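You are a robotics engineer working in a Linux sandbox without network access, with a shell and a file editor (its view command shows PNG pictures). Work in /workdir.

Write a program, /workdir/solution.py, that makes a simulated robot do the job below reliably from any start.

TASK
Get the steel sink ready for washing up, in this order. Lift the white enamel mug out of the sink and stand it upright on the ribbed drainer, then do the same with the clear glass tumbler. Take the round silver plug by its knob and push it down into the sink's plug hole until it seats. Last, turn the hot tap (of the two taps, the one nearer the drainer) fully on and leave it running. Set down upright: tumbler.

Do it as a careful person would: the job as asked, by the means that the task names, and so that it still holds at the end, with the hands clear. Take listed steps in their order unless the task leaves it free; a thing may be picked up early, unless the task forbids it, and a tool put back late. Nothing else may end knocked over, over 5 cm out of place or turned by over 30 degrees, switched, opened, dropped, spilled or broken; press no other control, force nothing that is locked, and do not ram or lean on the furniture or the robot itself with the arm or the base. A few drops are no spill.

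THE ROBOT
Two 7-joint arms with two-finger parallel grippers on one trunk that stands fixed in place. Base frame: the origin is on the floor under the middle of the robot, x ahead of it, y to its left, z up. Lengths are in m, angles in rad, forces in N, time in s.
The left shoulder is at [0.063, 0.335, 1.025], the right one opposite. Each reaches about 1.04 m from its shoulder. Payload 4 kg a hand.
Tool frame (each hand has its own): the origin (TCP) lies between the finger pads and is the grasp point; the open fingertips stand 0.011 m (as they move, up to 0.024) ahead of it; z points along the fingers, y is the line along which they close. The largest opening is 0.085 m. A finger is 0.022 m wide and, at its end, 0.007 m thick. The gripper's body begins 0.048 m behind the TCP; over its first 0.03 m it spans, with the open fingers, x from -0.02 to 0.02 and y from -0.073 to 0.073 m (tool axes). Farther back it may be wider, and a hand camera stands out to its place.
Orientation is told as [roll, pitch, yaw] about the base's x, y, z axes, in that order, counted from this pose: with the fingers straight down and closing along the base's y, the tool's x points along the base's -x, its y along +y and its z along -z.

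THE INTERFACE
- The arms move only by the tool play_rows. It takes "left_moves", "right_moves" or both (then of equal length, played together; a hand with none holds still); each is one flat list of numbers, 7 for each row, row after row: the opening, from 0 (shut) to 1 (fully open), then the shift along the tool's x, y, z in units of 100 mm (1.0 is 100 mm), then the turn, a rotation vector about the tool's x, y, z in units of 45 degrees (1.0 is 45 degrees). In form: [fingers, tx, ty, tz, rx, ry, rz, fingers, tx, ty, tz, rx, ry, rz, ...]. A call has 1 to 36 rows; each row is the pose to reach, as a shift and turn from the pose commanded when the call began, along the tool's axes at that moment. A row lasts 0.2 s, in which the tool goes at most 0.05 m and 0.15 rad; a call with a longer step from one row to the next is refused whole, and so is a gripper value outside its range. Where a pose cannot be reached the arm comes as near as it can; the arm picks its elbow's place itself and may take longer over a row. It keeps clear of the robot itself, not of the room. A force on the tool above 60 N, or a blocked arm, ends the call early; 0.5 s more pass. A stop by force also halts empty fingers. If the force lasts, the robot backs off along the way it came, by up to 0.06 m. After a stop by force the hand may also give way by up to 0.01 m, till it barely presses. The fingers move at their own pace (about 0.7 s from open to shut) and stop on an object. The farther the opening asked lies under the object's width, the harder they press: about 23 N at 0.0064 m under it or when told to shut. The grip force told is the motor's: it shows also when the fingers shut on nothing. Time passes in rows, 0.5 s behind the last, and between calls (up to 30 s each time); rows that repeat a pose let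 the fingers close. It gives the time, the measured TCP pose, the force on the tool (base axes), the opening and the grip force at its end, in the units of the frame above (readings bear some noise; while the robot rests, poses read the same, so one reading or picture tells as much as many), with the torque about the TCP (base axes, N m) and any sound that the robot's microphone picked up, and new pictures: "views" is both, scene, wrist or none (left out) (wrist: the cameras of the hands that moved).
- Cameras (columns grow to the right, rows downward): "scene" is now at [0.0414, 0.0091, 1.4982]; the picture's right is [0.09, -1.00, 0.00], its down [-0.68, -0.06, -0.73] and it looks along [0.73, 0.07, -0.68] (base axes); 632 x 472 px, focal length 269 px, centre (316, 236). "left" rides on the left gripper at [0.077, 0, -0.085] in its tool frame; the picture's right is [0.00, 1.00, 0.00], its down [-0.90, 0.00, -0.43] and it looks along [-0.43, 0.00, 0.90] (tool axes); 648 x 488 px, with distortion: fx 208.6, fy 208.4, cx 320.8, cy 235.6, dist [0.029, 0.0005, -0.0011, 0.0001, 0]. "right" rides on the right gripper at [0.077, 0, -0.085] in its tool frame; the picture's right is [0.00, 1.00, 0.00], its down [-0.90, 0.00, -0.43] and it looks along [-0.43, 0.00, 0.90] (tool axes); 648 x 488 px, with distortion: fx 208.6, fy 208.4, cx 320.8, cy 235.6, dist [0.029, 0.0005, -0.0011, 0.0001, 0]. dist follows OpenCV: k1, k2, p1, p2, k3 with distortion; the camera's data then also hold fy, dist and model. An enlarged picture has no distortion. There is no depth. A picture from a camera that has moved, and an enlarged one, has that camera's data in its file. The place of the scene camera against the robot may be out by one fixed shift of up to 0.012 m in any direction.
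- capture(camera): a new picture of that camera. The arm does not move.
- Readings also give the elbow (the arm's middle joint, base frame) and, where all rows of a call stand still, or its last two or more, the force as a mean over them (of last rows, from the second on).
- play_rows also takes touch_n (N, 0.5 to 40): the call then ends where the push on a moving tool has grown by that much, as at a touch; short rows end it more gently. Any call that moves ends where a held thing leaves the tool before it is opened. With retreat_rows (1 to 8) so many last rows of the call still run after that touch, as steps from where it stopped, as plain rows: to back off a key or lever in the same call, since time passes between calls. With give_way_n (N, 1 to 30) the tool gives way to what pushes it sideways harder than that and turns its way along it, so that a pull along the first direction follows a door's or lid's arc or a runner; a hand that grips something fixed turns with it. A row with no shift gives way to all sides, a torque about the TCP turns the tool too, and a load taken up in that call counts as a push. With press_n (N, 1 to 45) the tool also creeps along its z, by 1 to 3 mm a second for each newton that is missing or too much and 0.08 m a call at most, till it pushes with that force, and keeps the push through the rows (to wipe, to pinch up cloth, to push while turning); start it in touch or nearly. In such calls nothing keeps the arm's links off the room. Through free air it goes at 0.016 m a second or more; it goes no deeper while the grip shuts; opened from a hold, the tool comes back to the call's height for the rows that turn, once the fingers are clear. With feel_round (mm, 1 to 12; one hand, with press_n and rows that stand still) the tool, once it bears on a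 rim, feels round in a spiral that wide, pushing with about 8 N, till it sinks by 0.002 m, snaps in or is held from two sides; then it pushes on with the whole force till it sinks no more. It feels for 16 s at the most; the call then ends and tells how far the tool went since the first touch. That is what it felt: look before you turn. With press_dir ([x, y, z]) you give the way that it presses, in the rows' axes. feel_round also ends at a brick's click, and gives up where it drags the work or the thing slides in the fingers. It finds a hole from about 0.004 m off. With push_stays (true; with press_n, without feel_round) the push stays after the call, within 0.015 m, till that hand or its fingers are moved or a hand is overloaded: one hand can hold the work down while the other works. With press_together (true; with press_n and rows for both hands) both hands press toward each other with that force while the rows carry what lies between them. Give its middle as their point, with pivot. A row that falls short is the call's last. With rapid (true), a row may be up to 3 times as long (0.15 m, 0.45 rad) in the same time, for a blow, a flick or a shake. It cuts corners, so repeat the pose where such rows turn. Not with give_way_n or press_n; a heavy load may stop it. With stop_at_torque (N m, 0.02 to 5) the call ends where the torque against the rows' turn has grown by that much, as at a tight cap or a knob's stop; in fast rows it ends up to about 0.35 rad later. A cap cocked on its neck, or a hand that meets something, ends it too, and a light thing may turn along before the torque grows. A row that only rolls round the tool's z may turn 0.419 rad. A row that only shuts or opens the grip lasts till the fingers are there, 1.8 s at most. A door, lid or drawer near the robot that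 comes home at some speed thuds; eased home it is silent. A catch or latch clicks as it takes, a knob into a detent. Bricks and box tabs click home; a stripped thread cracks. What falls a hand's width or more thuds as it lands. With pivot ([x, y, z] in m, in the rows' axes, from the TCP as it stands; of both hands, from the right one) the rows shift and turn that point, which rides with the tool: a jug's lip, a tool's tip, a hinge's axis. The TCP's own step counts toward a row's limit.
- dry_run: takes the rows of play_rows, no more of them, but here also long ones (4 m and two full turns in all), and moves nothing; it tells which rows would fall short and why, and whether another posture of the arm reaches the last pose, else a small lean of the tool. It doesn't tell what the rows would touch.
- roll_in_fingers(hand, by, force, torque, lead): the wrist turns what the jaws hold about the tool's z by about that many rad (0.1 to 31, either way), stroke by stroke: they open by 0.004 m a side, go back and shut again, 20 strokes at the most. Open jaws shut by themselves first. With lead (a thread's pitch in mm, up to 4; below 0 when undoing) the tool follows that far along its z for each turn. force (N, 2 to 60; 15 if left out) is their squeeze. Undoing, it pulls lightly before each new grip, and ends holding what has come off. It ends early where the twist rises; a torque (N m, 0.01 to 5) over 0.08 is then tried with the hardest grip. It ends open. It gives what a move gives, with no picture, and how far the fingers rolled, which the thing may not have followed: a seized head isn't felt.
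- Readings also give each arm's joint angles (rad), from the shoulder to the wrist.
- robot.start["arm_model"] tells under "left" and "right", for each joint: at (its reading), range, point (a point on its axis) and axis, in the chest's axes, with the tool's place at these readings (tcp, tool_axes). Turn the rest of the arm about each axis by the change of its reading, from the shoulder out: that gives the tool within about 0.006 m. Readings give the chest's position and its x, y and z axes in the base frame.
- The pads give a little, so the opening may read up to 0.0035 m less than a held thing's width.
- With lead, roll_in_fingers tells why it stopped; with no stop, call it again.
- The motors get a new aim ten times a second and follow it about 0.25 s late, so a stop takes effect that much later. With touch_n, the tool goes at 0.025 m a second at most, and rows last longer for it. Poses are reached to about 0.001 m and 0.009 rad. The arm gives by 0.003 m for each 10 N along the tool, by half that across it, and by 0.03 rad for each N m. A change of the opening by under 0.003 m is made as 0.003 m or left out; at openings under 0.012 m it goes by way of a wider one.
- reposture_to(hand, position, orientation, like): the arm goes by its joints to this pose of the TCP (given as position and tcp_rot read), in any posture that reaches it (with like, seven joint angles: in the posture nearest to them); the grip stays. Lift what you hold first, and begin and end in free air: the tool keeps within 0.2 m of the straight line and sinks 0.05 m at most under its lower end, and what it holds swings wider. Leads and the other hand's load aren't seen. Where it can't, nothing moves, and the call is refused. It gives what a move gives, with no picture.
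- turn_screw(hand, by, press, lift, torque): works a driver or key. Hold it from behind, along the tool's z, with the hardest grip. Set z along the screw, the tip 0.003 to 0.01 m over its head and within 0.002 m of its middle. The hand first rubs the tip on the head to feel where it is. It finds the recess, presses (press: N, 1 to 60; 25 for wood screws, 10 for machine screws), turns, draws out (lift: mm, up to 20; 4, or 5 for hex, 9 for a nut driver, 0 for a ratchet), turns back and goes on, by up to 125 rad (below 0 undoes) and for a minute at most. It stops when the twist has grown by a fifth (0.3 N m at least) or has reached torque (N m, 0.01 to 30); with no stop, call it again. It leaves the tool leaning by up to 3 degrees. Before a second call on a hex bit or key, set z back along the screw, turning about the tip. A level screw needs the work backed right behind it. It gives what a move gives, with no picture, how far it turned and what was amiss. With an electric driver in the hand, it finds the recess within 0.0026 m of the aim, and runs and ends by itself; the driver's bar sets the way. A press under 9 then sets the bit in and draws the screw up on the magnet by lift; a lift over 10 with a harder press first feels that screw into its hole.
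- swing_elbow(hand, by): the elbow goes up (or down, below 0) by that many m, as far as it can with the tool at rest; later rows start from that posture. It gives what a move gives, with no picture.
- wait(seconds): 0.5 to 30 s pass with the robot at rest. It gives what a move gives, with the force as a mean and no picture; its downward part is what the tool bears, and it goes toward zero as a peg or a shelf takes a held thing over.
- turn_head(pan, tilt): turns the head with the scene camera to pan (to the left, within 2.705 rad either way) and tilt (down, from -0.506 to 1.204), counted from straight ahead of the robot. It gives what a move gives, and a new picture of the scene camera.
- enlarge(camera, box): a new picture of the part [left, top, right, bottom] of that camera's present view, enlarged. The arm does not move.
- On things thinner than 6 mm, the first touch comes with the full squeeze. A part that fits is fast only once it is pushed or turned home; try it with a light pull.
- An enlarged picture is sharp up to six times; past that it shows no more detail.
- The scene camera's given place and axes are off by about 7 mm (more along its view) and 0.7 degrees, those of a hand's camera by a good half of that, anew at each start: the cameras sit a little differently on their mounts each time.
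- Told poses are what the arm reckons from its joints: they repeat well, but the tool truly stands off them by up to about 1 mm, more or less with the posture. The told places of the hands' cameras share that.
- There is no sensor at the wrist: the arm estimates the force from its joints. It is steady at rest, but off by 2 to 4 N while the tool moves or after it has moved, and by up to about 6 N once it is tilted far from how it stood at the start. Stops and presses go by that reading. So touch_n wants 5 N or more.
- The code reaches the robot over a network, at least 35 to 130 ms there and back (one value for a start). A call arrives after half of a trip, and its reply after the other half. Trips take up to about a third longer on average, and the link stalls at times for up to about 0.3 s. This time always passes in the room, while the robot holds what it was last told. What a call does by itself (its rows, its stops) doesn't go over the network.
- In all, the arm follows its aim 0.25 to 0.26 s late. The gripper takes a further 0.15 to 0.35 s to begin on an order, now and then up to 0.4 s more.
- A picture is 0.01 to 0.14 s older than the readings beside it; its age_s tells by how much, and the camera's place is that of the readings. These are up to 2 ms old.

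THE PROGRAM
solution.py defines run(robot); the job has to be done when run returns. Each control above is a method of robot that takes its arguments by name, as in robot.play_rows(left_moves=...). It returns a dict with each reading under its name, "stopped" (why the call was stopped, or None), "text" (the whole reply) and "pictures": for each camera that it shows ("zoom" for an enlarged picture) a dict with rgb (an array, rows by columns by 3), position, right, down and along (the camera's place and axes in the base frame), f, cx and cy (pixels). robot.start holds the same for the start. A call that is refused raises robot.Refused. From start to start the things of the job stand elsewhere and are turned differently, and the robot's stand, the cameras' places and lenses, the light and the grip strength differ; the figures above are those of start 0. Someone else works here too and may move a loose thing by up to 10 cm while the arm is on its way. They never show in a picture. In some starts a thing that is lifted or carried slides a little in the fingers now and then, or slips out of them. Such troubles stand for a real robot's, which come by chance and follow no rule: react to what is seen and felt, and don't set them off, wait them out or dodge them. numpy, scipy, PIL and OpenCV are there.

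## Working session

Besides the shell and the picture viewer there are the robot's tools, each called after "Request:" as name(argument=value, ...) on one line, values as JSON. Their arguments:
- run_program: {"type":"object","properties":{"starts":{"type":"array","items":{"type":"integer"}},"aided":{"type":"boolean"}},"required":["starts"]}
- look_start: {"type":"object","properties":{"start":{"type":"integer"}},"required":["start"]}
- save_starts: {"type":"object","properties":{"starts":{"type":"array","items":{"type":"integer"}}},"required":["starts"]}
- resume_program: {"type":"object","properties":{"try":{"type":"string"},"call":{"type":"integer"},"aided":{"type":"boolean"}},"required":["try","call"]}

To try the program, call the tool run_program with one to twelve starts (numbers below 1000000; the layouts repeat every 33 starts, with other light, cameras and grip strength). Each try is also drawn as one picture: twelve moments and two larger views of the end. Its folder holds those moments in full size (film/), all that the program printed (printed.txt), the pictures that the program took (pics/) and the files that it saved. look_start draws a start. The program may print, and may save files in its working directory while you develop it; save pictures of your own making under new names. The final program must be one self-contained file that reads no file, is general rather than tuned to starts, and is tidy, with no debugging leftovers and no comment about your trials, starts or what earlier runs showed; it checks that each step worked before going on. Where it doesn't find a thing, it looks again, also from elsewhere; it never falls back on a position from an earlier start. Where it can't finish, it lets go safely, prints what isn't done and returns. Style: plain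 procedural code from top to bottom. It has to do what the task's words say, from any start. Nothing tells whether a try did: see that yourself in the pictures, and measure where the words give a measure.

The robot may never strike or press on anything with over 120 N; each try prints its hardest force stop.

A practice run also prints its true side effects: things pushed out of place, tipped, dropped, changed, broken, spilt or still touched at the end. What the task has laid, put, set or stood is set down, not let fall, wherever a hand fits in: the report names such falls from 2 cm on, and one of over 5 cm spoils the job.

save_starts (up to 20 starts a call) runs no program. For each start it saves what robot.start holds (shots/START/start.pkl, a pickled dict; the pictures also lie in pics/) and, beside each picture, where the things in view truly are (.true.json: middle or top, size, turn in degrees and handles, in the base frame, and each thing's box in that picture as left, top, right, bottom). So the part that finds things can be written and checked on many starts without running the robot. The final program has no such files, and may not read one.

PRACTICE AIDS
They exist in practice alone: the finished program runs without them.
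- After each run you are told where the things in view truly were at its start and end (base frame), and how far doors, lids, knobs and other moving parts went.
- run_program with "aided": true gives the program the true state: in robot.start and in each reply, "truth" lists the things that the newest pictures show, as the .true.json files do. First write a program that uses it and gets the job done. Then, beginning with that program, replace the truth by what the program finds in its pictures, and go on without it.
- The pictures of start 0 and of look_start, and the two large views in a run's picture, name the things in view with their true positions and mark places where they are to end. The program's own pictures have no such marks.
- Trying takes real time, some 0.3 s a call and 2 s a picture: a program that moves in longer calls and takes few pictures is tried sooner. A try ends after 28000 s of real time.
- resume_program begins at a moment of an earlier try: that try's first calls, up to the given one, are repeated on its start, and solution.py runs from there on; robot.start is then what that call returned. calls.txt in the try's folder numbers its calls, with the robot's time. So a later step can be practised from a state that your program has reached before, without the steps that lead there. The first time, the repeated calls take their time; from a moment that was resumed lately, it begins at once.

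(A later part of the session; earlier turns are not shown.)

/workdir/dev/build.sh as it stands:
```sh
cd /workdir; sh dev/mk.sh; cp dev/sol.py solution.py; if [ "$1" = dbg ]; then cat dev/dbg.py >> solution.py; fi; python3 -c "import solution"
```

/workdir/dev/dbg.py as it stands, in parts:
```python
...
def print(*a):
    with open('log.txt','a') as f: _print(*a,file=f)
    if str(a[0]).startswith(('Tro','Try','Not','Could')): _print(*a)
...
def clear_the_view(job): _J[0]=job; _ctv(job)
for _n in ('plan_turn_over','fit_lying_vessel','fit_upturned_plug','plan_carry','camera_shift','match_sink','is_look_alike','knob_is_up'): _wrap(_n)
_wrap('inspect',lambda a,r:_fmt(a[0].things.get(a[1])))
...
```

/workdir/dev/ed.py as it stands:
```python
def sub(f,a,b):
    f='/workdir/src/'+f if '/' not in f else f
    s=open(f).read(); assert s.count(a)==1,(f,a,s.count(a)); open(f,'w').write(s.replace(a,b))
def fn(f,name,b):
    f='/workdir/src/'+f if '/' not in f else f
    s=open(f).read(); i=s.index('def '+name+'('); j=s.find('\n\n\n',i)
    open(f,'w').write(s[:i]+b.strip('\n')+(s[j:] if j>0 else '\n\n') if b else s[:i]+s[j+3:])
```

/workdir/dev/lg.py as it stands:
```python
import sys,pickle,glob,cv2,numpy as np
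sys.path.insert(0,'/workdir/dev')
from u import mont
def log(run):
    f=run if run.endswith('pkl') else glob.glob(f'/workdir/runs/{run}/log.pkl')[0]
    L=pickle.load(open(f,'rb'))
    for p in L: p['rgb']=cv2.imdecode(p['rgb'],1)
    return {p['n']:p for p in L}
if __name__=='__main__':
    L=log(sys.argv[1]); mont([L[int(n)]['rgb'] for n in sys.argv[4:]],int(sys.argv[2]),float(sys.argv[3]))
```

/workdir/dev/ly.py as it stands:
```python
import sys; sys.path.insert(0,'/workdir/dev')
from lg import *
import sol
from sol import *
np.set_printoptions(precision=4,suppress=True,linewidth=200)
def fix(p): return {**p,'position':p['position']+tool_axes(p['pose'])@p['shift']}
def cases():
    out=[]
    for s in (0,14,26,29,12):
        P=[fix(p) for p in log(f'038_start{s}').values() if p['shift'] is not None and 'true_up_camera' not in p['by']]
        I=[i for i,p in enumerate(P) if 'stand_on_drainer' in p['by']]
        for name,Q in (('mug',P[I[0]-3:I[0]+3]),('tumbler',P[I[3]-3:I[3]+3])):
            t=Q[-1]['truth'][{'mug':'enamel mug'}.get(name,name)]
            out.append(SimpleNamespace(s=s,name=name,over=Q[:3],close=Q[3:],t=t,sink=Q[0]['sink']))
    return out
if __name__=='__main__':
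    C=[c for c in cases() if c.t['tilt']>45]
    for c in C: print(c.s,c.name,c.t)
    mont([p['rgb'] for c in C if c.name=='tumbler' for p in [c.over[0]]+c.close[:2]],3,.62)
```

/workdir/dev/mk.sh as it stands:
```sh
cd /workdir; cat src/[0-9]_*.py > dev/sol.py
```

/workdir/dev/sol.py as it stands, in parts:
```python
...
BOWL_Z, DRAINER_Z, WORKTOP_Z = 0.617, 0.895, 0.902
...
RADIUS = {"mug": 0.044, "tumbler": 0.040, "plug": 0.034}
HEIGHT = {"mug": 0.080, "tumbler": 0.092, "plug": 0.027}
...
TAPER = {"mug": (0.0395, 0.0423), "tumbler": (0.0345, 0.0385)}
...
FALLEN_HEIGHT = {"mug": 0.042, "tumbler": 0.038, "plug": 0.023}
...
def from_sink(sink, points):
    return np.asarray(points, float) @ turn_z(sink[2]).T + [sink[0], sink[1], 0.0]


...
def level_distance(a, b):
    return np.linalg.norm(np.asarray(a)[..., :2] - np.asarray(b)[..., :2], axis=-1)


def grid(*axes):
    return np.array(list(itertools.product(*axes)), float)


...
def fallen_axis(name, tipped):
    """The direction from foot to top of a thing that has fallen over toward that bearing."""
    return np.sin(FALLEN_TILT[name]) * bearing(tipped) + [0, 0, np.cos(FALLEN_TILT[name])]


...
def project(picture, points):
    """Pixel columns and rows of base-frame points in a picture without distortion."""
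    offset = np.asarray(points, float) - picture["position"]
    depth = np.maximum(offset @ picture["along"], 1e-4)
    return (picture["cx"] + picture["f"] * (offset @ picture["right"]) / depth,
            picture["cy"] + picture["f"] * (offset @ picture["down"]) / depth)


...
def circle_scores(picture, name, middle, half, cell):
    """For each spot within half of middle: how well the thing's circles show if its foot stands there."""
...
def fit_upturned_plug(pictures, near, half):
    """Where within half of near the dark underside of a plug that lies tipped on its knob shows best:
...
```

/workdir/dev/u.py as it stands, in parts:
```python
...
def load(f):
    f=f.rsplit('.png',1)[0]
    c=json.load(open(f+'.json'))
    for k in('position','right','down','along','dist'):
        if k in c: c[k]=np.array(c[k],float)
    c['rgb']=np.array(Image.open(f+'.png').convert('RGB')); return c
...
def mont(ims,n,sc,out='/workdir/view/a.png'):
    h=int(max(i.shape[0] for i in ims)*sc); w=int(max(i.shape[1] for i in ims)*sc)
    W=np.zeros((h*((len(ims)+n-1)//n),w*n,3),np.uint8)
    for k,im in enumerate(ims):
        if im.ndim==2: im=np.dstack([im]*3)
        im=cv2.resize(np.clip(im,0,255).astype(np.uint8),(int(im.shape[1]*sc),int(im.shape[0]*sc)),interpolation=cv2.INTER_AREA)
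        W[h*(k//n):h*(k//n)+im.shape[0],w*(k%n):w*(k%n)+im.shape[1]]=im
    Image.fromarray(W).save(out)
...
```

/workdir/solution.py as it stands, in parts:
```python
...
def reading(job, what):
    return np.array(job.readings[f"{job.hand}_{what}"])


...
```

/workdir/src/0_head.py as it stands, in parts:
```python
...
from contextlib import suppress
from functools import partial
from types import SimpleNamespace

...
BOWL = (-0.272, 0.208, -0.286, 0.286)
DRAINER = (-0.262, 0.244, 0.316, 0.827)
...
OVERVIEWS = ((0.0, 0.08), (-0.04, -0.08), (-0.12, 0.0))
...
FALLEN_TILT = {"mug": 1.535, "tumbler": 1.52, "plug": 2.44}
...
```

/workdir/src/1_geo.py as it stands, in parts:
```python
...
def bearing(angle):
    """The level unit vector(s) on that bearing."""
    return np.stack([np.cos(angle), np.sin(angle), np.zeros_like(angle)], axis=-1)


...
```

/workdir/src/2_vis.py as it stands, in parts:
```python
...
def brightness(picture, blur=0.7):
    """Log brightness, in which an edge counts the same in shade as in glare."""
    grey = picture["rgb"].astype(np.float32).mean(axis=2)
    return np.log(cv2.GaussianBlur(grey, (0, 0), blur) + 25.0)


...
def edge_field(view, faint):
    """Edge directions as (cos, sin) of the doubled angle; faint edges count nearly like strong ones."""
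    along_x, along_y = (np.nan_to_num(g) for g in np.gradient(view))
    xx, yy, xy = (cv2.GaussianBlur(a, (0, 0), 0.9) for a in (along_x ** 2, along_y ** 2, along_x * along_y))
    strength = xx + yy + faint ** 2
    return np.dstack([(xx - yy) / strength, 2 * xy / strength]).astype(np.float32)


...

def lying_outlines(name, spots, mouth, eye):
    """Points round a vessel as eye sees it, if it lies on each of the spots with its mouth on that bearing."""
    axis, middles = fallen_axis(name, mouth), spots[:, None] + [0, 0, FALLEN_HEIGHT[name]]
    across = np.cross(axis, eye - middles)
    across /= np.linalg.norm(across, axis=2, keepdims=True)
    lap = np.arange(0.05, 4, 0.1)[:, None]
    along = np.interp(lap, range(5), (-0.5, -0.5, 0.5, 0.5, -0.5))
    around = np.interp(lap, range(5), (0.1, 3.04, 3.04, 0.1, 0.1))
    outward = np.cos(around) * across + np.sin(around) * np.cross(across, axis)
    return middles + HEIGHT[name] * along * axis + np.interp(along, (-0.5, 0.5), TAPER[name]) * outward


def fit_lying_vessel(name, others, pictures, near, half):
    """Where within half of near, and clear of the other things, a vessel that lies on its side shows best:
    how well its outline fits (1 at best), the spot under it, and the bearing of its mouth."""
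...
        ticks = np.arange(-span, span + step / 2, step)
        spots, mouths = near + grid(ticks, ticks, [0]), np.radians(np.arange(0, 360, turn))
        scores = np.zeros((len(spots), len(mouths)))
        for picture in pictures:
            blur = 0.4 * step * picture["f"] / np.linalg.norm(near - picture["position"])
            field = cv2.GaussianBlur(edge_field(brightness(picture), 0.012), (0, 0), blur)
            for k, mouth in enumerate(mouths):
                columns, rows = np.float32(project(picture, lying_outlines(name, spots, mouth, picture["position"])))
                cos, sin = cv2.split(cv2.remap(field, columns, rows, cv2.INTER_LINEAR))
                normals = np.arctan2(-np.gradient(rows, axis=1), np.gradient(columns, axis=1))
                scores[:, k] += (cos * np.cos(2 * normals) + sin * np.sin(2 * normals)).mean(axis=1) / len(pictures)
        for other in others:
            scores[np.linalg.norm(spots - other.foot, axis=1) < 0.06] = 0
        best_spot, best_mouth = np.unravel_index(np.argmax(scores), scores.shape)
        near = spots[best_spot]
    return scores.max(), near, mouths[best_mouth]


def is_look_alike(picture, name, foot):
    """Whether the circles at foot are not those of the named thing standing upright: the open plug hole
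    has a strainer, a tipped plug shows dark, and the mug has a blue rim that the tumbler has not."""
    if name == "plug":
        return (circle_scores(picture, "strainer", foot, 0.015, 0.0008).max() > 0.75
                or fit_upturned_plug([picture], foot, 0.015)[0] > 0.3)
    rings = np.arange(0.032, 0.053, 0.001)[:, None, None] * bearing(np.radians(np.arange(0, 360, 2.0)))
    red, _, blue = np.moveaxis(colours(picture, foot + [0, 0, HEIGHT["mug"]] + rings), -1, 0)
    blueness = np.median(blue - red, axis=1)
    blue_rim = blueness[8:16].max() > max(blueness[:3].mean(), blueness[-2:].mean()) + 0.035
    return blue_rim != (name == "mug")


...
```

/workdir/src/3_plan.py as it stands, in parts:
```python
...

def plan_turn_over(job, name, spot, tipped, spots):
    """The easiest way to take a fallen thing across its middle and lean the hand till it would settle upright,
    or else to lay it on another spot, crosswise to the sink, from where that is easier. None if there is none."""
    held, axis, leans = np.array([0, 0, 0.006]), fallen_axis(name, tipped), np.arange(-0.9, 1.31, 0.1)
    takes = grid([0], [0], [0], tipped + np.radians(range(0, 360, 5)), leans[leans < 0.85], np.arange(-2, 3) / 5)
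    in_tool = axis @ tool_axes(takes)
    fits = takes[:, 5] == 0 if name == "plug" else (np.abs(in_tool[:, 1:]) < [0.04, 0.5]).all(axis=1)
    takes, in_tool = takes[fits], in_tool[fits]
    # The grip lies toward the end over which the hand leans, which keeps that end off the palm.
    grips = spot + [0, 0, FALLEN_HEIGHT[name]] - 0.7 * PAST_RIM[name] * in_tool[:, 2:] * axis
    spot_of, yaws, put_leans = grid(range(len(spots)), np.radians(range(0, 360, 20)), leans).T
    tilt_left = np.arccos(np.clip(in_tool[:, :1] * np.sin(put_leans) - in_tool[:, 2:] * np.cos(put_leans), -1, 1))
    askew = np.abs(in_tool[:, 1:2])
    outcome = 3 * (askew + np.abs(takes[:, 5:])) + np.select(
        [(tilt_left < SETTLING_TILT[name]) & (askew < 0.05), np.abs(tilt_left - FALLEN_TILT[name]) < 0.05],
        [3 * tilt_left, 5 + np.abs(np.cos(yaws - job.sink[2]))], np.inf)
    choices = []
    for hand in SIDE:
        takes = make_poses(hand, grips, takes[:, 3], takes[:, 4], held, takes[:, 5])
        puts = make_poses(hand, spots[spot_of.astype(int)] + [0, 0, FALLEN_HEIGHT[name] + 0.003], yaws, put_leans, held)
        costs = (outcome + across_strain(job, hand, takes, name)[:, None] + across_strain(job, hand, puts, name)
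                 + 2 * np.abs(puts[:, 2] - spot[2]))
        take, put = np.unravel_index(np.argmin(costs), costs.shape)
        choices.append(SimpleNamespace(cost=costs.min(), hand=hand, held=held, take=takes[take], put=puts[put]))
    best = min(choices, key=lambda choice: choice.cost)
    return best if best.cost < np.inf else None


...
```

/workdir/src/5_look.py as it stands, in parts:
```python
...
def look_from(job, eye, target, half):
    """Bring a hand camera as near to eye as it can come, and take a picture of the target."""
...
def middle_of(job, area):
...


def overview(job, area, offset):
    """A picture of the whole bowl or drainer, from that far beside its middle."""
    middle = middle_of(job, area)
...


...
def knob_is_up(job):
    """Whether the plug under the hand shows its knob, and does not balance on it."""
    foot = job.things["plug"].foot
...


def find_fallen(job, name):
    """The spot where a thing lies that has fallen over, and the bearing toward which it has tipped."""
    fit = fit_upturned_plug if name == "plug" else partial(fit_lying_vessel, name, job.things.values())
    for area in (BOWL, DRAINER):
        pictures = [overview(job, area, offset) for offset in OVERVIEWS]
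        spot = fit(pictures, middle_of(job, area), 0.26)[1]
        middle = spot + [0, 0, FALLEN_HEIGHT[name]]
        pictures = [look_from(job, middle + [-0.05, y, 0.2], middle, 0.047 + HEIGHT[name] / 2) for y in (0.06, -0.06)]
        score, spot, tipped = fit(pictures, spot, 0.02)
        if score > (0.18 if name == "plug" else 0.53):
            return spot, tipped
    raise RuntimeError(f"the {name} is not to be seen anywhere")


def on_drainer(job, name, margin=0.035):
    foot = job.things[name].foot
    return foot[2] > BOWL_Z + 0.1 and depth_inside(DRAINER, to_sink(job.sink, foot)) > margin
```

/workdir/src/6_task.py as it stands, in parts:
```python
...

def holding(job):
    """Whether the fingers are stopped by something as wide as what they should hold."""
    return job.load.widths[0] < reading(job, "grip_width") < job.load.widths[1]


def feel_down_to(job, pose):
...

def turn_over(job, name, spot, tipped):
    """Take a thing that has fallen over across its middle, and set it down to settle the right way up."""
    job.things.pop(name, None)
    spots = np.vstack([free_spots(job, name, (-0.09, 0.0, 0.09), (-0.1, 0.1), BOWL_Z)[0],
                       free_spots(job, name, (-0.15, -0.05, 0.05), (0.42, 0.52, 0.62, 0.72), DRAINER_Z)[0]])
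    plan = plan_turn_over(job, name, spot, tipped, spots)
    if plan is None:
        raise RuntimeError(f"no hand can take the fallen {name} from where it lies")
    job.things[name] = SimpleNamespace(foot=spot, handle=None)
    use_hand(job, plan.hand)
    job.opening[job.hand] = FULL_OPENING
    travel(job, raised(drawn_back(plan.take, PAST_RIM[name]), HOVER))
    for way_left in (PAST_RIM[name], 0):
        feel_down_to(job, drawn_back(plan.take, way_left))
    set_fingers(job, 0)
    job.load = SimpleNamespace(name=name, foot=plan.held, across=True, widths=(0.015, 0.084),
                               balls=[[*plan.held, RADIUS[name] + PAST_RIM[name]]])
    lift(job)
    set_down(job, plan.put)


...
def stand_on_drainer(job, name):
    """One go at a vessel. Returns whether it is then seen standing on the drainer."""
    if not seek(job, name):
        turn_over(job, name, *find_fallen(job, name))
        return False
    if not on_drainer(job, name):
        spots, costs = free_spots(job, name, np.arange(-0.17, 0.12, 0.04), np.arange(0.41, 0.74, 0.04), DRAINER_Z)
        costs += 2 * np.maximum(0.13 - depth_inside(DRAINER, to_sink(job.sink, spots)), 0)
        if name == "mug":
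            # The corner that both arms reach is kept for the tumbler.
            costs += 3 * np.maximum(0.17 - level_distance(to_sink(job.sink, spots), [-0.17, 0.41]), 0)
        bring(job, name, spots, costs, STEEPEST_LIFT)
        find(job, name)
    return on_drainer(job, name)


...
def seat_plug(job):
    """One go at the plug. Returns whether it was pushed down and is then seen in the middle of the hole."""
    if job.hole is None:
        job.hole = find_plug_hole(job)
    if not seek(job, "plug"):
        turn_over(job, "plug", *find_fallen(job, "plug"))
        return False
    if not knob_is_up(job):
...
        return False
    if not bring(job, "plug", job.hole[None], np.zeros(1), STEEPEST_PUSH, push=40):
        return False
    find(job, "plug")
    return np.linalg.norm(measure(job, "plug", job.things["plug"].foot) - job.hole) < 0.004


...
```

```bash
cd /workdir; grep -c leant runs/044_start139/log.txt; awk '/plan_turn_over/{f=1} f' runs/044_start139/log.txt | grep -v -E "use_hand|set_fingers 0.085|is_look|swing" | head -62 | cut -c1-215
```

```text
0
  793 plan_turn_over plug [0.5851 0.0443 0.617 ] 5.236 arr(8, 3) -> {cost=3.512 hand=right held=[0.    0.    0.006] take=[ 0.5863  0.0423  0.6455 -1.0472 -0.4     0.    ] put=[ 0.809  -0.2297  0.6452  0.3491  1.2   
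  808 feel_toward [ 0.5863  0.0423  0.6455 -1.0472 -0.4     0.    ] 7 0.005 -> False at [ 0.5863  0.0421  0.645  -1.0456 -0.395  -0.002 ] F [-0.1 -0.6 -0.1] w 0.0853 el 1.1279 q [-0.8  1.1 -1. ]
  809 feel_toward [ 0.5863  0.0423  0.6455 -1.0472 -0.4     0.    ] 7 0.005 -> False at [ 0.5862  0.0431  0.6456 -1.0436 -0.403   0.002 ] F [-1.1 -0.2 -1.3] w 0.0853 el 1.1281 q [-0.9  1.1 -1. ]
  810 set_fingers 0 -> None at [ 0.5862  0.0432  0.6458 -1.0436 -0.403   0.002 ] F [-1.  -0.1 -1.7] w 0.0666 el 1.1281 q [-0.9  1.1 -1. ]
  ! call 123 ['stopped in row 7 (right hand): the held thing left the tool; the commanded pose is now the measured one']
    carry 123 812 [0.5861, 0.0431, 0.6852] 0.0248 1.9
Trouble: stopped in row 7 (right hand): the held thing left the tool; the commanded pose is now the measured one.
    carry 124 814 [0.5964, -0.1279, 0.6858] 0.0 22.5
    carry 125 818 [0.5962, -0.1281, 0.6431] 0.0 22.6
  818 feel_toward [ 0.5963 -0.1279  0.6305 -1.0436 -0.401   0.    ] 6 0.003 -> True at [ 0.5962 -0.1281  0.6431 -1.0476 -0.403  -0.005 ] F [-2.  -0.5 -0.8] w 0.0 el 1.1538 q [-0.8  1.1 -0.7]
Trouble: the plug slipped out of the fingers.
  820 set_fingers 0.044 -> None at [ 0.5963 -0.1282  0.6425 -1.0386 -0.403  -0.004 ] F [-0.5  1.3  0.1] w 0.0439 el 1.1529 q [-0.8  1.1 -0.7]
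  822 feel_toward [ 0.5963 -0.1282  0.7025 -1.0386 -0.403  -0.004 ] 20 0.005 -> False at [ 0.596  -0.1276  0.7031 -1.0386 -0.403  -0.004 ] F [-1.9 -1.7 -1.5] w 0.0439 el 1.1961 q [-0.8  1.1 -0.7]
  832 locate pic#132 plug [ 0.595  -0.1261  0.617 ] 0.03 -> (0.1181, [ 0.562  -0.1115  0.617 ]) 
  832 inspect plug [ 0.595  -0.1261  0.617 ] -> False {foot=[ 0.595  -0.1261  0.617 ] handle=None}
  840 locate pic#138 plug [ 0.7303 -0.1231  0.617 ] 0.03 -> (0.8658, [ 0.7218 -0.1267  0.617 ]) 
  840 inspect plug [ 0.7303 -0.1231  0.617 ] -> False None
  843 locate pic#140 plug [0.5959 0.0329 0.617 ] 0.03 -> (0.9744, [0.5966 0.0271 0.617 ]) 
  843 fit_upturned_plug (pic#140) [0.5966 0.0271 0.617 ] 0.015 -> (0.1636, [0.5866 0.0241 0.617 ], 0.1745) 
  843 inspect plug [0.5959 0.0329 0.617 ] -> True {foot=[0.5966 0.0271 0.617 ] handle=None}
  843 knob_is_up  -> False 
  843 plan_turn_over plug [0.5966 0.0271 0.617 ] -0.008613 arr(8, 3) -> {cost=4.227 hand=left held=[0.    0.    0.006] take=[ 0.5984  0.0271  0.6457 -0.0086 -0.3     0.    ] put=[ 0.7757  0.5926  0.9232 -0.      1.2
  867 feel_toward [ 0.5984  0.0271  0.6457 -0.0086 -0.3     0.    ] 7 0.005 -> False at [ 0.5991  0.0263  0.6464 -0.0086 -0.291   0.    ] F [-0.3  0.7  0.3] w 0.0853 el 1.077 q [-0.5  1.4 -0.3]
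  868 feel_toward [ 0.5984  0.0271  0.6457 -0.0086 -0.3     0.    ] 7 0.005 -> False at [ 0.5986  0.0273  0.6455 -0.0086 -0.302  -0.004 ] F [-0.1  0.9 -0.2] w 0.0853 el 1.074 q [-0.5  1.4 -0.3]
  870 set_fingers 0 -> None at [ 0.5987  0.0271  0.6463 -0.0106 -0.3    -0.004 ] F [-0.3  1.1  2.3] w 0.0673 el 1.0749 q [-0.5  1.4 -0.3]
    carry 152 872 [0.5983, 0.0269, 0.6864] 0.0673 28.0
    carry 153 873 [0.599, 0.0278, 0.6852] 0.0673 28.2
    carry 154 875 [0.5662, 0.0133, 0.8515] 0.066 25.0
    carry 155 877 [0.5976, 0.0638, 0.9132] 0.0656 24.1
    carry 156 879 [0.6271, 0.113, 0.9756] 0.0656 24.6
    carry 157 881 [0.6577, 0.1642, 1.0371] 0.0656 24.1
    carry 158 883 [0.6883, 0.2125, 1.0999] 0.0656 24.1
    carry 159 887 [0.7769, 0.5929, 1.0999] 0.0656 24.1
    carry 160 889 [0.7759, 0.5917, 1.0233] 0.0656 24.7
    carry 161 896 [0.7761, 0.5929, 0.9297] 0.0656 24.4
  896 feel_toward [ 0.7757  0.5926  0.9082 -0.      1.2     0.    ] 6 0.003 -> True at [ 0.7761  0.5929  0.9297 -0.0076  1.204   0.005 ] F [-0.8 -0.1  2.3] w 0.0656 el 1.293 q [ 0.8 -0.9 -0.6]
    carry 162 898 [0.7758, 0.5928, 0.9297] 0.0656 24.7
  898 feel_toward [ 0.7757  0.5926  0.9082 -0.      1.2     0.    ] 6 0.003 -> True at [ 0.7758  0.5928  0.9297 -0.0056  1.204   0.003 ] F [-0.5  0.   2.6] w 0.0656 el 1.2929 q [ 0.8 -0.9 -0.6]
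    carry 163 899 [0.7758, 0.5928, 0.9296] 0.0853 0.2
  901 feel_toward [ 0.7758  0.5928  0.9697 -0.0056  1.204   0.003 ] 20 0.005 -> False at [ 0.7763  0.5926  0.9701  0.0016  1.197  -0.004 ] F [-0.1  0.1  0.1] w 0.0853 el 1.3179 q [ 0.9 -0.8 -0.7]
  909 locate pic#171 plug [0.7814 0.5928 0.895 ] 0.03 -> (0.2471, [0.8021 0.5628 0.895 ]) 
  909 inspect plug [0.7814 0.5928 0.895 ] -> False {foot=[0.7814 0.5928 0.895 ] handle=None}
  reposture 175 [-0.133, -0.035, 0.007, 1.634, 0.099, 0.848, -0.155]
  954 locate pic#191 plug [ 0.7303 -0.1315  0.617 ] 0.03 -> (0.8587, [ 0.7223 -0.1279  0.617 ]) 
  954 inspect plug [ 0.7303 -0.1315  0.617 ] -> False None
  960 locate pic#195 plug [ 0.7339 -0.1243  0.617 ] 0.03 -> (0.88, [ 0.7218 -0.1274  0.617 ]) 
  960 inspect plug [ 0.7339 -0.1243  0.617 ] -> False None
  964 locate pic#198 plug [0.8947 0.1073 0.617 ] 0.03 -> (0.2773, [0.8835 0.1082 0.617 ]) 
  964 inspect plug [0.8947 0.1073 0.617 ] -> False None
  973 fit_upturned_plug (pic#201, pic#203, pic#205) [ 0.6931 -0.1267  0.617 ] 0.26 -> (0.1217, [ 0.9501 -0.3287  0.617 ], 0) 
  982 fit_upturned_plug (pic#207, pic#209) [ 0.9501 -0.3287  0.617 ] 0.02 -> (0.04961, [ 0.9601 -0.3547  0.617 ], 2.269) 
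  1003 fit_upturned_plug (pic#217, pic#219, pic#221) [0.721  0.4446 0.895 ] 0.26 -> (0.1632, [0.58   0.4916 0.895 ], 3.316) 
  1011 fit_upturned_plug (pic#224, pic#226) [0.58   0.4916 0.895 ] 0.02 -> (0.1427, [0.597  0.4746 0.895 ], 4.276) 
Trouble: the plug is not to be seen anywhere.
  1037 locate pic#242 plug [ 0.7303 -0.1315  0.617 ] 0.03 -> (0.8751, [ 0.7216 -0.1286  0.617 ]) 
  1037 inspect plug [ 0.7303 -0.1315  0.617 ] -> False None
  1043 locate pic#246 plug [ 0.7351 -0.1255  0.617 ] 0.03 -> (0.8671, [ 0.7315 -0.1349  0.617 ]) 
  1043 inspect plug [ 0.7351 -0.1255  0.617 ] -> False None
  1046 locate pic#249 plug [0.8947 0.1073 0.617 ] 0.03 -> (0.2797, [0.8849 0.1068 0.617 ]) 
  1046 inspect plug [0.8947 0.1073 0.617 ] -> False None
  1055 fit_upturned_plug (pic#252, pic#254, pic#256) [ 0.6931 -0.1267  0.617 ] 0.26 -> (0.1135, [0.9511 0.0763 0.617 ], 0.6109) 
  1065 fit_upturned_plug (pic#259, pic#261) [0.9511 0.0763 0.617 ] 0.02 -> (0.07984, [0.9511 0.0913 0.617 ], 5.149) 
```

```bash
cd /workdir && cat > dev/ly5.py <<'EOF'
from ly import *
L=log('044_start139'); P=[fix(L[n]) for n in (217,219,221)]; T=np.array([.836,.59,.895])
print(fit_upturned_plug(P,T,.03))
ims=[]
for p in P+[fix(L[171])]:
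    c,r=map(int,project(p,T+[0,0,.02])); h=60 if p['n']!=171 else 160
    im=cv2.copyMakeBorder(p['rgb'],200,200,200,200,0); ims.append(cv2.resize(im[r+200-h:r+200+h,c+200-h:c+200+h],(260,260)))
mont(ims,4,1)
EOF
cd dev; python3 ly5.py
```

```text
(np.float32(0.057482235), array([0.829, 0.563, 0.895]), np.float64(4.71238898038469))
```

View /workdir/view/a.png

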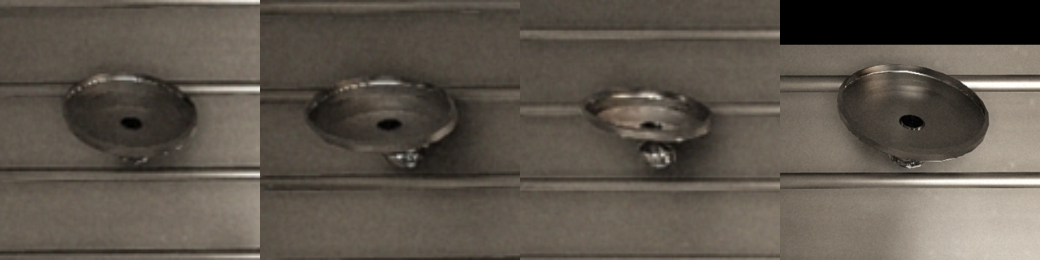

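```bash
cd /workdir && cat > /tmp/e.py <<'EOF'
import sys; sys.path.insert(0,'/workdir/dev')
from ed import *
fn('2_vis.py','lying_outlines','''
def fallen_outlines(name, spots, tipped, eye):
    """Points round the plug's disc, or round a vessel as eye sees it, if it lies fallen over on each of the spots."""
    axis, middles = fallen_axis(name, tipped), spots[:, None] + [0, 0, FALLEN_HEIGHT[name]]
    across = np.cross(axis, eye - middles)
    across /= np.linalg.norm(across, axis=2, keepdims=True)
    lap = np.arange(0.05, 4, 0.1)[:, None]
    if name == "plug":
        along, around, radius = 0, lap * np.pi / 2, RADIUS[name]
    else:
        along = np.interp(lap, range(5), (-0.5, -0.5, 0.5, 0.5, -0.5))
        around = np.interp(lap, range(5), (0.1, 3.04, 3.04, 0.1, 0.1))
        radius = np.interp(along, (-0.5, 0.5), TAPER[name])
    outward = np.cos(around) * across + np.sin(around) * np.cross(across, axis)
    return middles + HEIGHT[name] * along * axis + radius * outward
''')
fn('2_vis.py','fit_lying_vessel','''
def fit_fallen(pictures, name, near, half, taken=()):
    """Where within half of near, and off the places that are taken, a thing that has fallen over shows best:
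    how well its outline fits (1 at best), the spot under it, and the bearing toward which it has tipped."""
    for span, step, turn in ((half, 0.006, 15), (0.012, 0.0008, 2)):
        ticks = np.arange(-span, span + step / 2, step)
        spots, bearings = near + grid(ticks, ticks, [0]), np.radians(np.arange(0, 360, turn))
        scores = np.zeros((len(spots), len(bearings)))
        for picture in pictures:
            eye = picture["position"]
            blur = 0.4 * step * picture["f"] / np.linalg.norm(near - eye)
            field = cv2.GaussianBlur(edge_field(brightness(picture), 0.012), (0, 0), blur)
            for k, tipped in enumerate(bearings):
                columns, rows = np.float32(project(picture, fallen_outlines(name, spots, tipped, eye)))
                cos, sin = cv2.split(cv2.remap(field, columns, rows, cv2.INTER_LINEAR))
                normals = np.arctan2(-np.gradient(rows, axis=1), np.gradient(columns, axis=1))
                scores[:, k] += (cos * np.cos(2 * normals) + sin * np.sin(2 * normals)).mean(axis=1) / len(pictures)
        for place in taken:
            scores[np.linalg.norm(spots - place, axis=1) < 0.05] = 0
        best_spot, best_bearing = np.unravel_index(np.argmax(scores), scores.shape)
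        near = spots[best_spot]
    return scores.max(), near, bearings[best_bearing]
''')
EOF
python3 /tmp/e.py; sh dev/mk.sh; cat > dev/ly6.py <<'EOF'
from ly import *
import re,glob
for f in sorted(glob.glob('/workdir/runs/0[234]*/log.txt')):
    lines=[l for l in open(f) if 'fit_upturned_plug (pic' in l and l.count('pic#')>1]
    if not lines: continue
    L=log(f.split('/')[3]); seen=[]
    for a,b in zip(lines,lines[1:]):
        if a.count('pic#')!=3 or b.count('pic#')!=2: continue
        P,Q=([fix(L[int(n)]) for n in re.findall(r'pic#(\d+)',l)] for l in (a,b))
        mid=np.array(re.findall(r'\[(.*?)\]',a)[0].split(),float); T=np.array(re.findall(r'\[(.*?)\]',b)[1].split(),float)
        sc=float(b.split('-> (')[1].split(',')[0]); rise=float(b.split(',')[-1].strip(') \n'))
        if sc<.18:
            if '044' in f and mid[2]>.8: T=np.array([.836,.59,.895]); Q=P
            elif any(s[0]=='neg' for s in seen if isinstance(s[0],str)): continue
            else: seen.append(('neg',)); T=T*0
        if any(not isinstance(s[0],str) and level_distance(s,T)<.005 for s in seen): continue
        seen.append(T); hole=from_sink(P[0]['sink'],[0,0,BOWL_Z])
        r0=fit_fallen(P,'plug',mid,.26); r=fit_fallen(P,'plug',mid,.26,[hole]); r2=fit_fallen(Q,'plug',T if T.any() else r[1],.02)
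        print(f.split('/')[3],'z%.1f'%mid[2],'old %.2f %d'%(sc,np.degrees(rise)),'| any %.2f d%.0f | %.2f d%.0f %d'%(r0[0],1e3*level_distance(r0[1],T),r[0],1e3*level_distance(r[1],T),np.degrees(r[2])),'| close %.2f d%.0f %d'%(r2[0],1e3*level_distance(r2[1],T),np.degrees(r2[2])),flush=True)
EOF
cd dev; timeout 560 python3 ly6.py
```

```text
024_start139 z0.6 old 0.44 264 | any 0.87 d214 | 0.83 d4 270 | close 0.81 d1 268
026_start12 z0.6 old 0.39 315 | any 0.86 d184 | 0.72 d2 314 | close 0.71 d2 310
027_start1 z0.6 old 0.26 114 | any 0.94 d4 | 0.94 d4 118 | close 0.85 d2 116Traceback (most recent call last):
  File "/workdir/dev/ly6.py", line 6, in <module>
    L=log(f.split('/')[3]); seen=[]
  File "/workdir/dev/lg.py", line 5, in log
    f=run if run.endswith('pkl') else glob.glob(f'/workdir/runs/{run}/log.pkl')[0]
                                      ~~~~~~~~~~~~~~~~~~~~~~~~~~~~~~~~~~~~~~~~~^^^
IndexError: list index out of range
```

```bash
cd /workdir/dev && sed -i "s/    if not lines: continue/    if not lines or not glob.glob(f[:-3]+'pkl'): continue/" ly6.py && timeout 560 python3 ly6.py | tail -n +4
```

```text
027_start12 z0.6 old 0.31 289 | any 0.86 d237 | 0.74 d4 302 | close 0.73 d3 304
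027_start31 z0.6 old 0.40 35 | any 0.86 d96 | 0.94 d1 40 | close 0.81 d2 36
029_start11 z0.6 old 0.44 229 | any 0.93 d3 | 0.93 d3 234 | close 0.82 d1 232
044_start139 z0.6 old 0.46 300 | any 0.85 d225 | 0.79 d2 302 | close 0.81 d1 300
044_start139 z0.6 old 0.05 130 | any 0.85 d737 | 0.49 d962 190 | close 0.35 d967 176
044_start139 z0.9 old 0.14 244 | any 0.65 d11 | 0.65 d11 168 | close 0.65 d12 168
```

```bash
cd /workdir/dev && cat > ly7.py <<'EOF'
from ly import *
import re,glob
R=[]
for f in sorted(glob.glob('/workdir/runs/0[234]*/log.txt')):
    lines=list(open(f)); I=[i for i,l in enumerate(lines) if re.search(r'is_look_alike pic#\d+ plug',l)]
    if not I or not glob.glob(f[:-3]+'pkl'): continue
    L={p['n']:p for p in pickle.load(open(f[:-3]+'pkl','rb'))}
    for i in I:
        l=lines[i]; p=fix(L[int(re.findall(r'pic#(\d+)',l)[0])]); p['rgb']=cv2.imdecode(p['rgb'],1); foot=np.array(re.findall(r'\[(.*?)\]',l)[0].split(),float)
        st=circle_scores(p,'strainer',foot,.015,.0008).max(); kn=circle_scores(p,'knob',foot,.006,.0004).max()
        athole=level_distance(foot,p['sink'])<.02
        kind='hole' if st>.75 and athole else 'tipped' if 'True' in l else 'balanced' if any('knob_is_up  -> False' in x for x in lines[i:i+3]) else 'seated' if athole else 'up'
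        R.append((kind,round(float(kn),2),f.split('/')[3],p['n']))
for k in ('up','seated'): Q=sorted(r[1:] for r in R if r[0]==k); print(k,len(Q),Q[:6],'median',Q[len(Q)//2][0])
for k in ('tipped','balanced','hole'): Q=sorted(r[1:] for r in R if r[0]==k); print(k,len(Q),Q[-4:])
EOF
timeout 570 python3 ly7.py
```

```text
up 426 [(0.16, '027_start19', 321), (0.18, '027_start19', 294), (0.2, '027_start19', 248), (0.21, '027_start19', 278), (0.22, '027_start19', 267), (0.23, '027_start19', 310)] median 0.81
seated 180 [(0.81, '021_start111', 103), (0.81, '022_start121', 123), (0.82, '030_start210', 98), (0.83, '020_start6', 216), (0.83, '026_start6', 199), (0.84, '022_start115', 126)] median 0.87
tipped 13 [(0.21, '027_start1', 212), (0.21, '027_start31', 139), (0.25, '029_start11', 178), (0.26, '027_start12', 144)]
balanced 1 [(0.23, '044_start139', 140)]
hole 39 [(0.53, '026_start6', 176), (0.53, '027_start12', 131), (0.54, '027_start19', 245), (0.54, '027_start6', 160)]
```

```bash
cd /workdir && sed -i "s/if r\[0\]==k); print(k,len(Q),Q\[:6\]/if r[0]==k and r[2]!='027_start19'); print(k,len(Q),Q[:6]/" dev/ly7.py && (cd dev; timeout 400 python3 ly7.py | head -1); grep -m2 -E "locate pic#(248|321) " runs/027_start19/log.txt | cut -c1-200; cat > /tmp/e.py <<'EOF'
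import sys; sys.path.insert(0,'/workdir/dev')
from ed import *
fn('2_vis.py','fit_upturned_plug','')
fn('5_look.py','knob_is_up','')
sub('0_head.py','from functools import partial\n','')
fn('1_geo.py','fallen_axis','''
def fallen_axes(name, every):
    """The directions from foot to top that a fallen thing may have, that many degrees apart.
    The plug may also balance on its knob."""
    tilt = FALLEN_TILT[name]
    axes = np.sin(tilt) * bearing(np.radians(np.arange(0, 360, every))) + [0, 0, np.cos(tilt)]
    return np.vstack([axes, [0, 0, -1]]) if name == "plug" else axes
''')
sub('2_vis.py','''def fallen_outlines(name, spots, tipped, eye):''','''def fallen_outlines(name, spots, axis, eye):''')
sub('2_vis.py','''    axis, middles = fallen_axis(name, tipped), spots[:, None] + [0, 0, FALLEN_HEIGHT[name]]''','''    middles = spots[:, None] + [0, 0, FALLEN_HEIGHT[name]]''')
sub('2_vis.py','the spot under it, and the bearing toward which it has tipped."""','the spot under it, and the direction from its foot to its top."""')
sub('2_vis.py','''        spots, bearings = near + grid(ticks, ticks, [0]), np.radians(np.arange(0, 360, turn))
        scores = np.zeros((len(spots), len(bearings)))''','''        spots, axes = near + grid(ticks, ticks, [0]), fallen_axes(name, turn)
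        scores = np.zeros((len(spots), len(axes)))''')
sub('2_vis.py','for k, tipped in enumerate(bearings)','for k, axis in enumerate(axes)')
sub('2_vis.py','fallen_outlines(name, spots, tipped, eye)','fallen_outlines(name, spots, axis, eye)')
sub('2_vis.py','best_spot, best_bearing =','best_spot, best_axis =')
sub('2_vis.py','bearings[best_bearing]','axes[best_axis]')
sub('2_vis.py','axis=1) < 0.05] = 0','axis=1) < 0.8 * RADIUS[name]] = 0')
sub('2_vis.py','has a strainer, a tipped plug shows dark, and','has a strainer, an upturned plug shows no knob, and')
sub('2_vis.py','or fit_upturned_plug([picture], foot, 0.015)[0] > 0.3)','or circle_scores(picture, "knob", foot, 0.006, 0.0004).max() < 0.4)')
fn('5_look.py','find_fallen','''
def find_fallen(job, name):
    """The spot where a thing lies that has fallen over, and the direction from its foot to its top."""
    taken = [thing.foot for thing in job.things.values()] + ([job.hole] if name == "plug" else [])
    for area in (BOWL, DRAINER):
        overviews = [overview(job, area, offset) for offset in OVERVIEWS]
        for _ in range(2):
            near = fit_fallen(overviews, name, middle_of(job, area), 0.26, taken)[1]
            middle, half = near + [0, 0, FALLEN_HEIGHT[name]], 0.047 + HEIGHT[name] / 2
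            pictures = [look_from(job, middle + [-0.05, y, 0.2], middle, half) for y in (0.06, -0.06)]
            score, spot, axis = fit_fallen(pictures, name, near, 0.02, taken)
            if score > 0.55:
                return spot, axis
            taken.append(near)
    raise RuntimeError(f"the {name} is not to be seen anywhere")
''')
sub('3_plan.py','def plan_turn_over(job, name, spot, tipped, spots):','def plan_turn_over(job, name, spot, axis, spots):')
sub('3_plan.py','''    held, axis, leans = np.array([0, 0, 0.006]), fallen_axis(name, tipped), np.arange(-0.9, 1.31, 0.1)''','''    held, tipped, leans = np.array([0, 0, 0.006]), np.arctan2(axis[1], axis[0]), np.arange(-0.9, 1.31, 0.1)''')
sub('6_task.py','''def turn_over(job, name, spot, tipped):
    """Take a thing that has fallen over across its middle, and set it down to settle the right way up."""
    job.things.pop(name, None)
''','''def turn_over(job, name):
    """Find a thing that has fallen over, take it across its middle and set it down to settle the right way up."""
    spot, axis = find_fallen(job, name)
''')
sub('6_task.py','plan_turn_over(job, name, spot, tipped, spots)','plan_turn_over(job, name, spot, axis, spots)')
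sub('6_task.py','turn_over(job, name, *find_fallen(job, name))','turn_over(job, name)')
sub('6_task.py','''        turn_over(job, "plug", *find_fallen(job, "plug"))
        return False
    if not knob_is_up(job):
        turn_over(job, "plug", job.things["plug"].foot, job.sink[2])
''','''        turn_over(job, "plug")
''')
fn('6_task.py','holding','''
def holding(job):
    """Whether the fingers press on something as wide as what they should hold."""
    return job.load.widths[0] < reading(job, "grip_width") < job.load.widths[1] and reading(job, "finger_force") > 6
''')
sub('/workdir/dev/dbg.py',"'fit_lying_vessel','fit_upturned_plug',","'fit_fallen',")
sub('/workdir/dev/dbg.py',",'knob_is_up'","")
EOF
python3 /tmp/e.py; sh dev/build.sh dbg; cat dev/exp10_139.py >> solution.py; echo min holding force; grep -h "^    carry" runs/0[234]*/log.txt | awk '{w=$(NF-1); f=$NF; if (w>0.0012 && w<0.026) print f, w}' | sort -n | head -12 | tr '\n' ';'
```

```text
up 411 [(0.27, '027_start12', 133), (0.58, '029_start11', 309), (0.65, '023_start130', 19), (0.66, '037_start361', 31), (0.67, '027_start1', 163), (0.67, '033_start31', 112)] median 0.81
  494 locate pic#248 plug [0.6381 0.0597 0.617 ] 0.03 -> (0.8965, [0.6378 0.0473 0.617 ]) ERR [-3.2  1.3  0.5] tilt 180 yaw 18.0
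  604 locate pic#321 plug [0.6449 0.0512 0.617 ] 0.03 -> (0.9225, [0.6424 0.0479 0.617 ]) ERR [-2.6 -0.1  0.5] tilt 180 yaw 18.0
min holding force
0.1 0.02;0.5 0.02;1.7 0.0253;1.9 0.0248;2.0 0.0048;2.4 0.0136;18.5 0.0051;18.5 0.0056;18.6 0.0056;18.7 0.0051;18.7 0.0056;18.7 0.0056;
```

Request:
resume_program(try="023_start139", call=338)

```text
start 139: the program ran to its end; ended at 930 s after 187 calls; force stops 0; side effects: none; picture: runs/045_start139/film.png
truly, at the start (base frame, m): enamel mug middle [0.659, 0.002, 0.657], turned -96.0 degrees; catering sink drainer top [0.725, 0.445, 0.895], turned -90.0 degrees; tumbler middle [0.835, -0.172, 0.663], turned 1.0 degrees; plug middle [0.635, 0.264, 0.908], turned 146.0 degrees; catering sink plug hole top [0.73, -0.128, 0.617], turned -90.0 degrees; hot tap head middle [0.99, -0.038, 1.073], turned to 0.0 degrees (shut 0.0, open 85.0)
truly, at the end (base frame, m): enamel mug middle [0.608, 0.476, 0.935], turned -45.0 degrees; catering sink drainer top [0.725, 0.445, 0.895], turned -90.0 degrees; tumbler middle [0.759, 0.399, 0.941], turned 30.0 degrees; plug middle [0.729, -0.128, 0.63], turned -102.0 degrees; catering sink plug hole top [0.73, -0.128, 0.617], turned -90.0 degrees; hot tap head middle [0.99, -0.038, 1.073], turned to 85.0 degrees (shut 0.0, open 85.0)
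truly, parts that move: hot tap head turns from 0 (shut) to 85 (open) degrees: 0 at the start, 0 to 85 on the way, 85 at the end; cold tap head turns from 0 (shut) to 85 (open) degrees: 0 at the start, 0 to 0 on the way, 0 at the end
```

```bash
cd /workdir && sh dev/build.sh; grep -B1 -A1 -E "^    carry.* 0.02 0\.[15]$" runs/0[234]*/log.txt | cut -c1-190; grep "locate pic#133 " runs/027_start12/log.txt | cut -c1-200; grep -l "seat_plug" dev/exp*.py; cat dev/exp4.py | cut -c1-220
```

```text
runs/027_start19/log.txt-  366 set_fingers 0 -> None at [ 0.6816 -0.02    0.6524  0.5196 -0.     -0.002 ] F [ 1.5 -2.2  1.3] w 0.0204 el 1.101
runs/027_start19/log.txt:    carry 181 368 [0.6818, -0.0201, 0.6932] 0.02 0.1
runs/027_start19/log.txt-  ! call 182 ['stopped in row 1 (right hand): the held thing left the tool; the commanded pose is now the measured one']
--
runs/029_start19/log.txt-  ! call 233 ['the left forearm leant on something, up to 12 N']
runs/029_start19/log.txt:    carry 233 442 [0.724, -0.17, 0.6927] 0.02 0.5
runs/029_start19/log.txt-  ! call 234 ['stopped in row 1 (left hand): the held thing left the tool; the commanded pose is now the measured one']
  242 locate pic#133 plug [0.5866 0.5232 0.617 ] 0.03 -> (0.6755, [0.5842 0.5271 0.617 ]) ERR [-3.8  6.1 -3.5] tilt 140 yaw 68.0
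dev/exp3.py
dev/exp4.py
dev/exp7.py
dev/exp9a.py
dev/exp9b.py

def open_hot_tap(job):
    rng=np.random.default_rng(int(abs(job.hole[0])*1e7)%100000)
    for k in range(3):
        find(job,'plug'); foot=job.things['plug'].foot; loc=0
        yaws=np.radians(np.arange(0,360,10.)); best=None
        for hand in SIDE:
            held=foot_in_tool('plug',0,0.9); takes=make_poses(hand,foot,yaws,0.9,held); c=end_strain(job,hand,takes,'plug')
            if best is None or c.min()<best.cost: best=SimpleNamespace(cost=c.min(),hand=hand,held=held,take=takes[np.argmin(c)])
        try:
            pinch(job,'plug',best); lift(job)
            for _ in range(500):
                loc=[rng.uniform(-.2,.05),rng.uniform(-.05,.24),rng.uniform(.72,.95)] if k<2 else [rng.uniform(-.17,.05),rng.uniform(.38,.65),.98]
                g=make_poses(job.hand,from_sink(job.sink,loc),rng.uniform(-3,3,1),-.75,np.zeros(3))
                if strain(job,job.hand,g,hand_balls(.085),'plug',.03)[0]<9: break
            travel(job,g[0]); set_fingers(job,.085); note_load_left(job); job.robot.wait(seconds=2)
        except RuntimeError as e: print('Try: setup',e); attempt(job,back_off)
        t0=job.readings['clock']; r=keep_trying(job,seat_plug); print('Try: drop',k,np.round(loc,2),r,round(job.readings['clock']-t0))
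        if not r: break
    return True
```

```bash
cd /workdir && rm -rf dev/src_045; cp -r src dev/src_045; sh dev/build.sh dbg; cat dev/exp4.py >> solution.py
```

```text
(no output)
```

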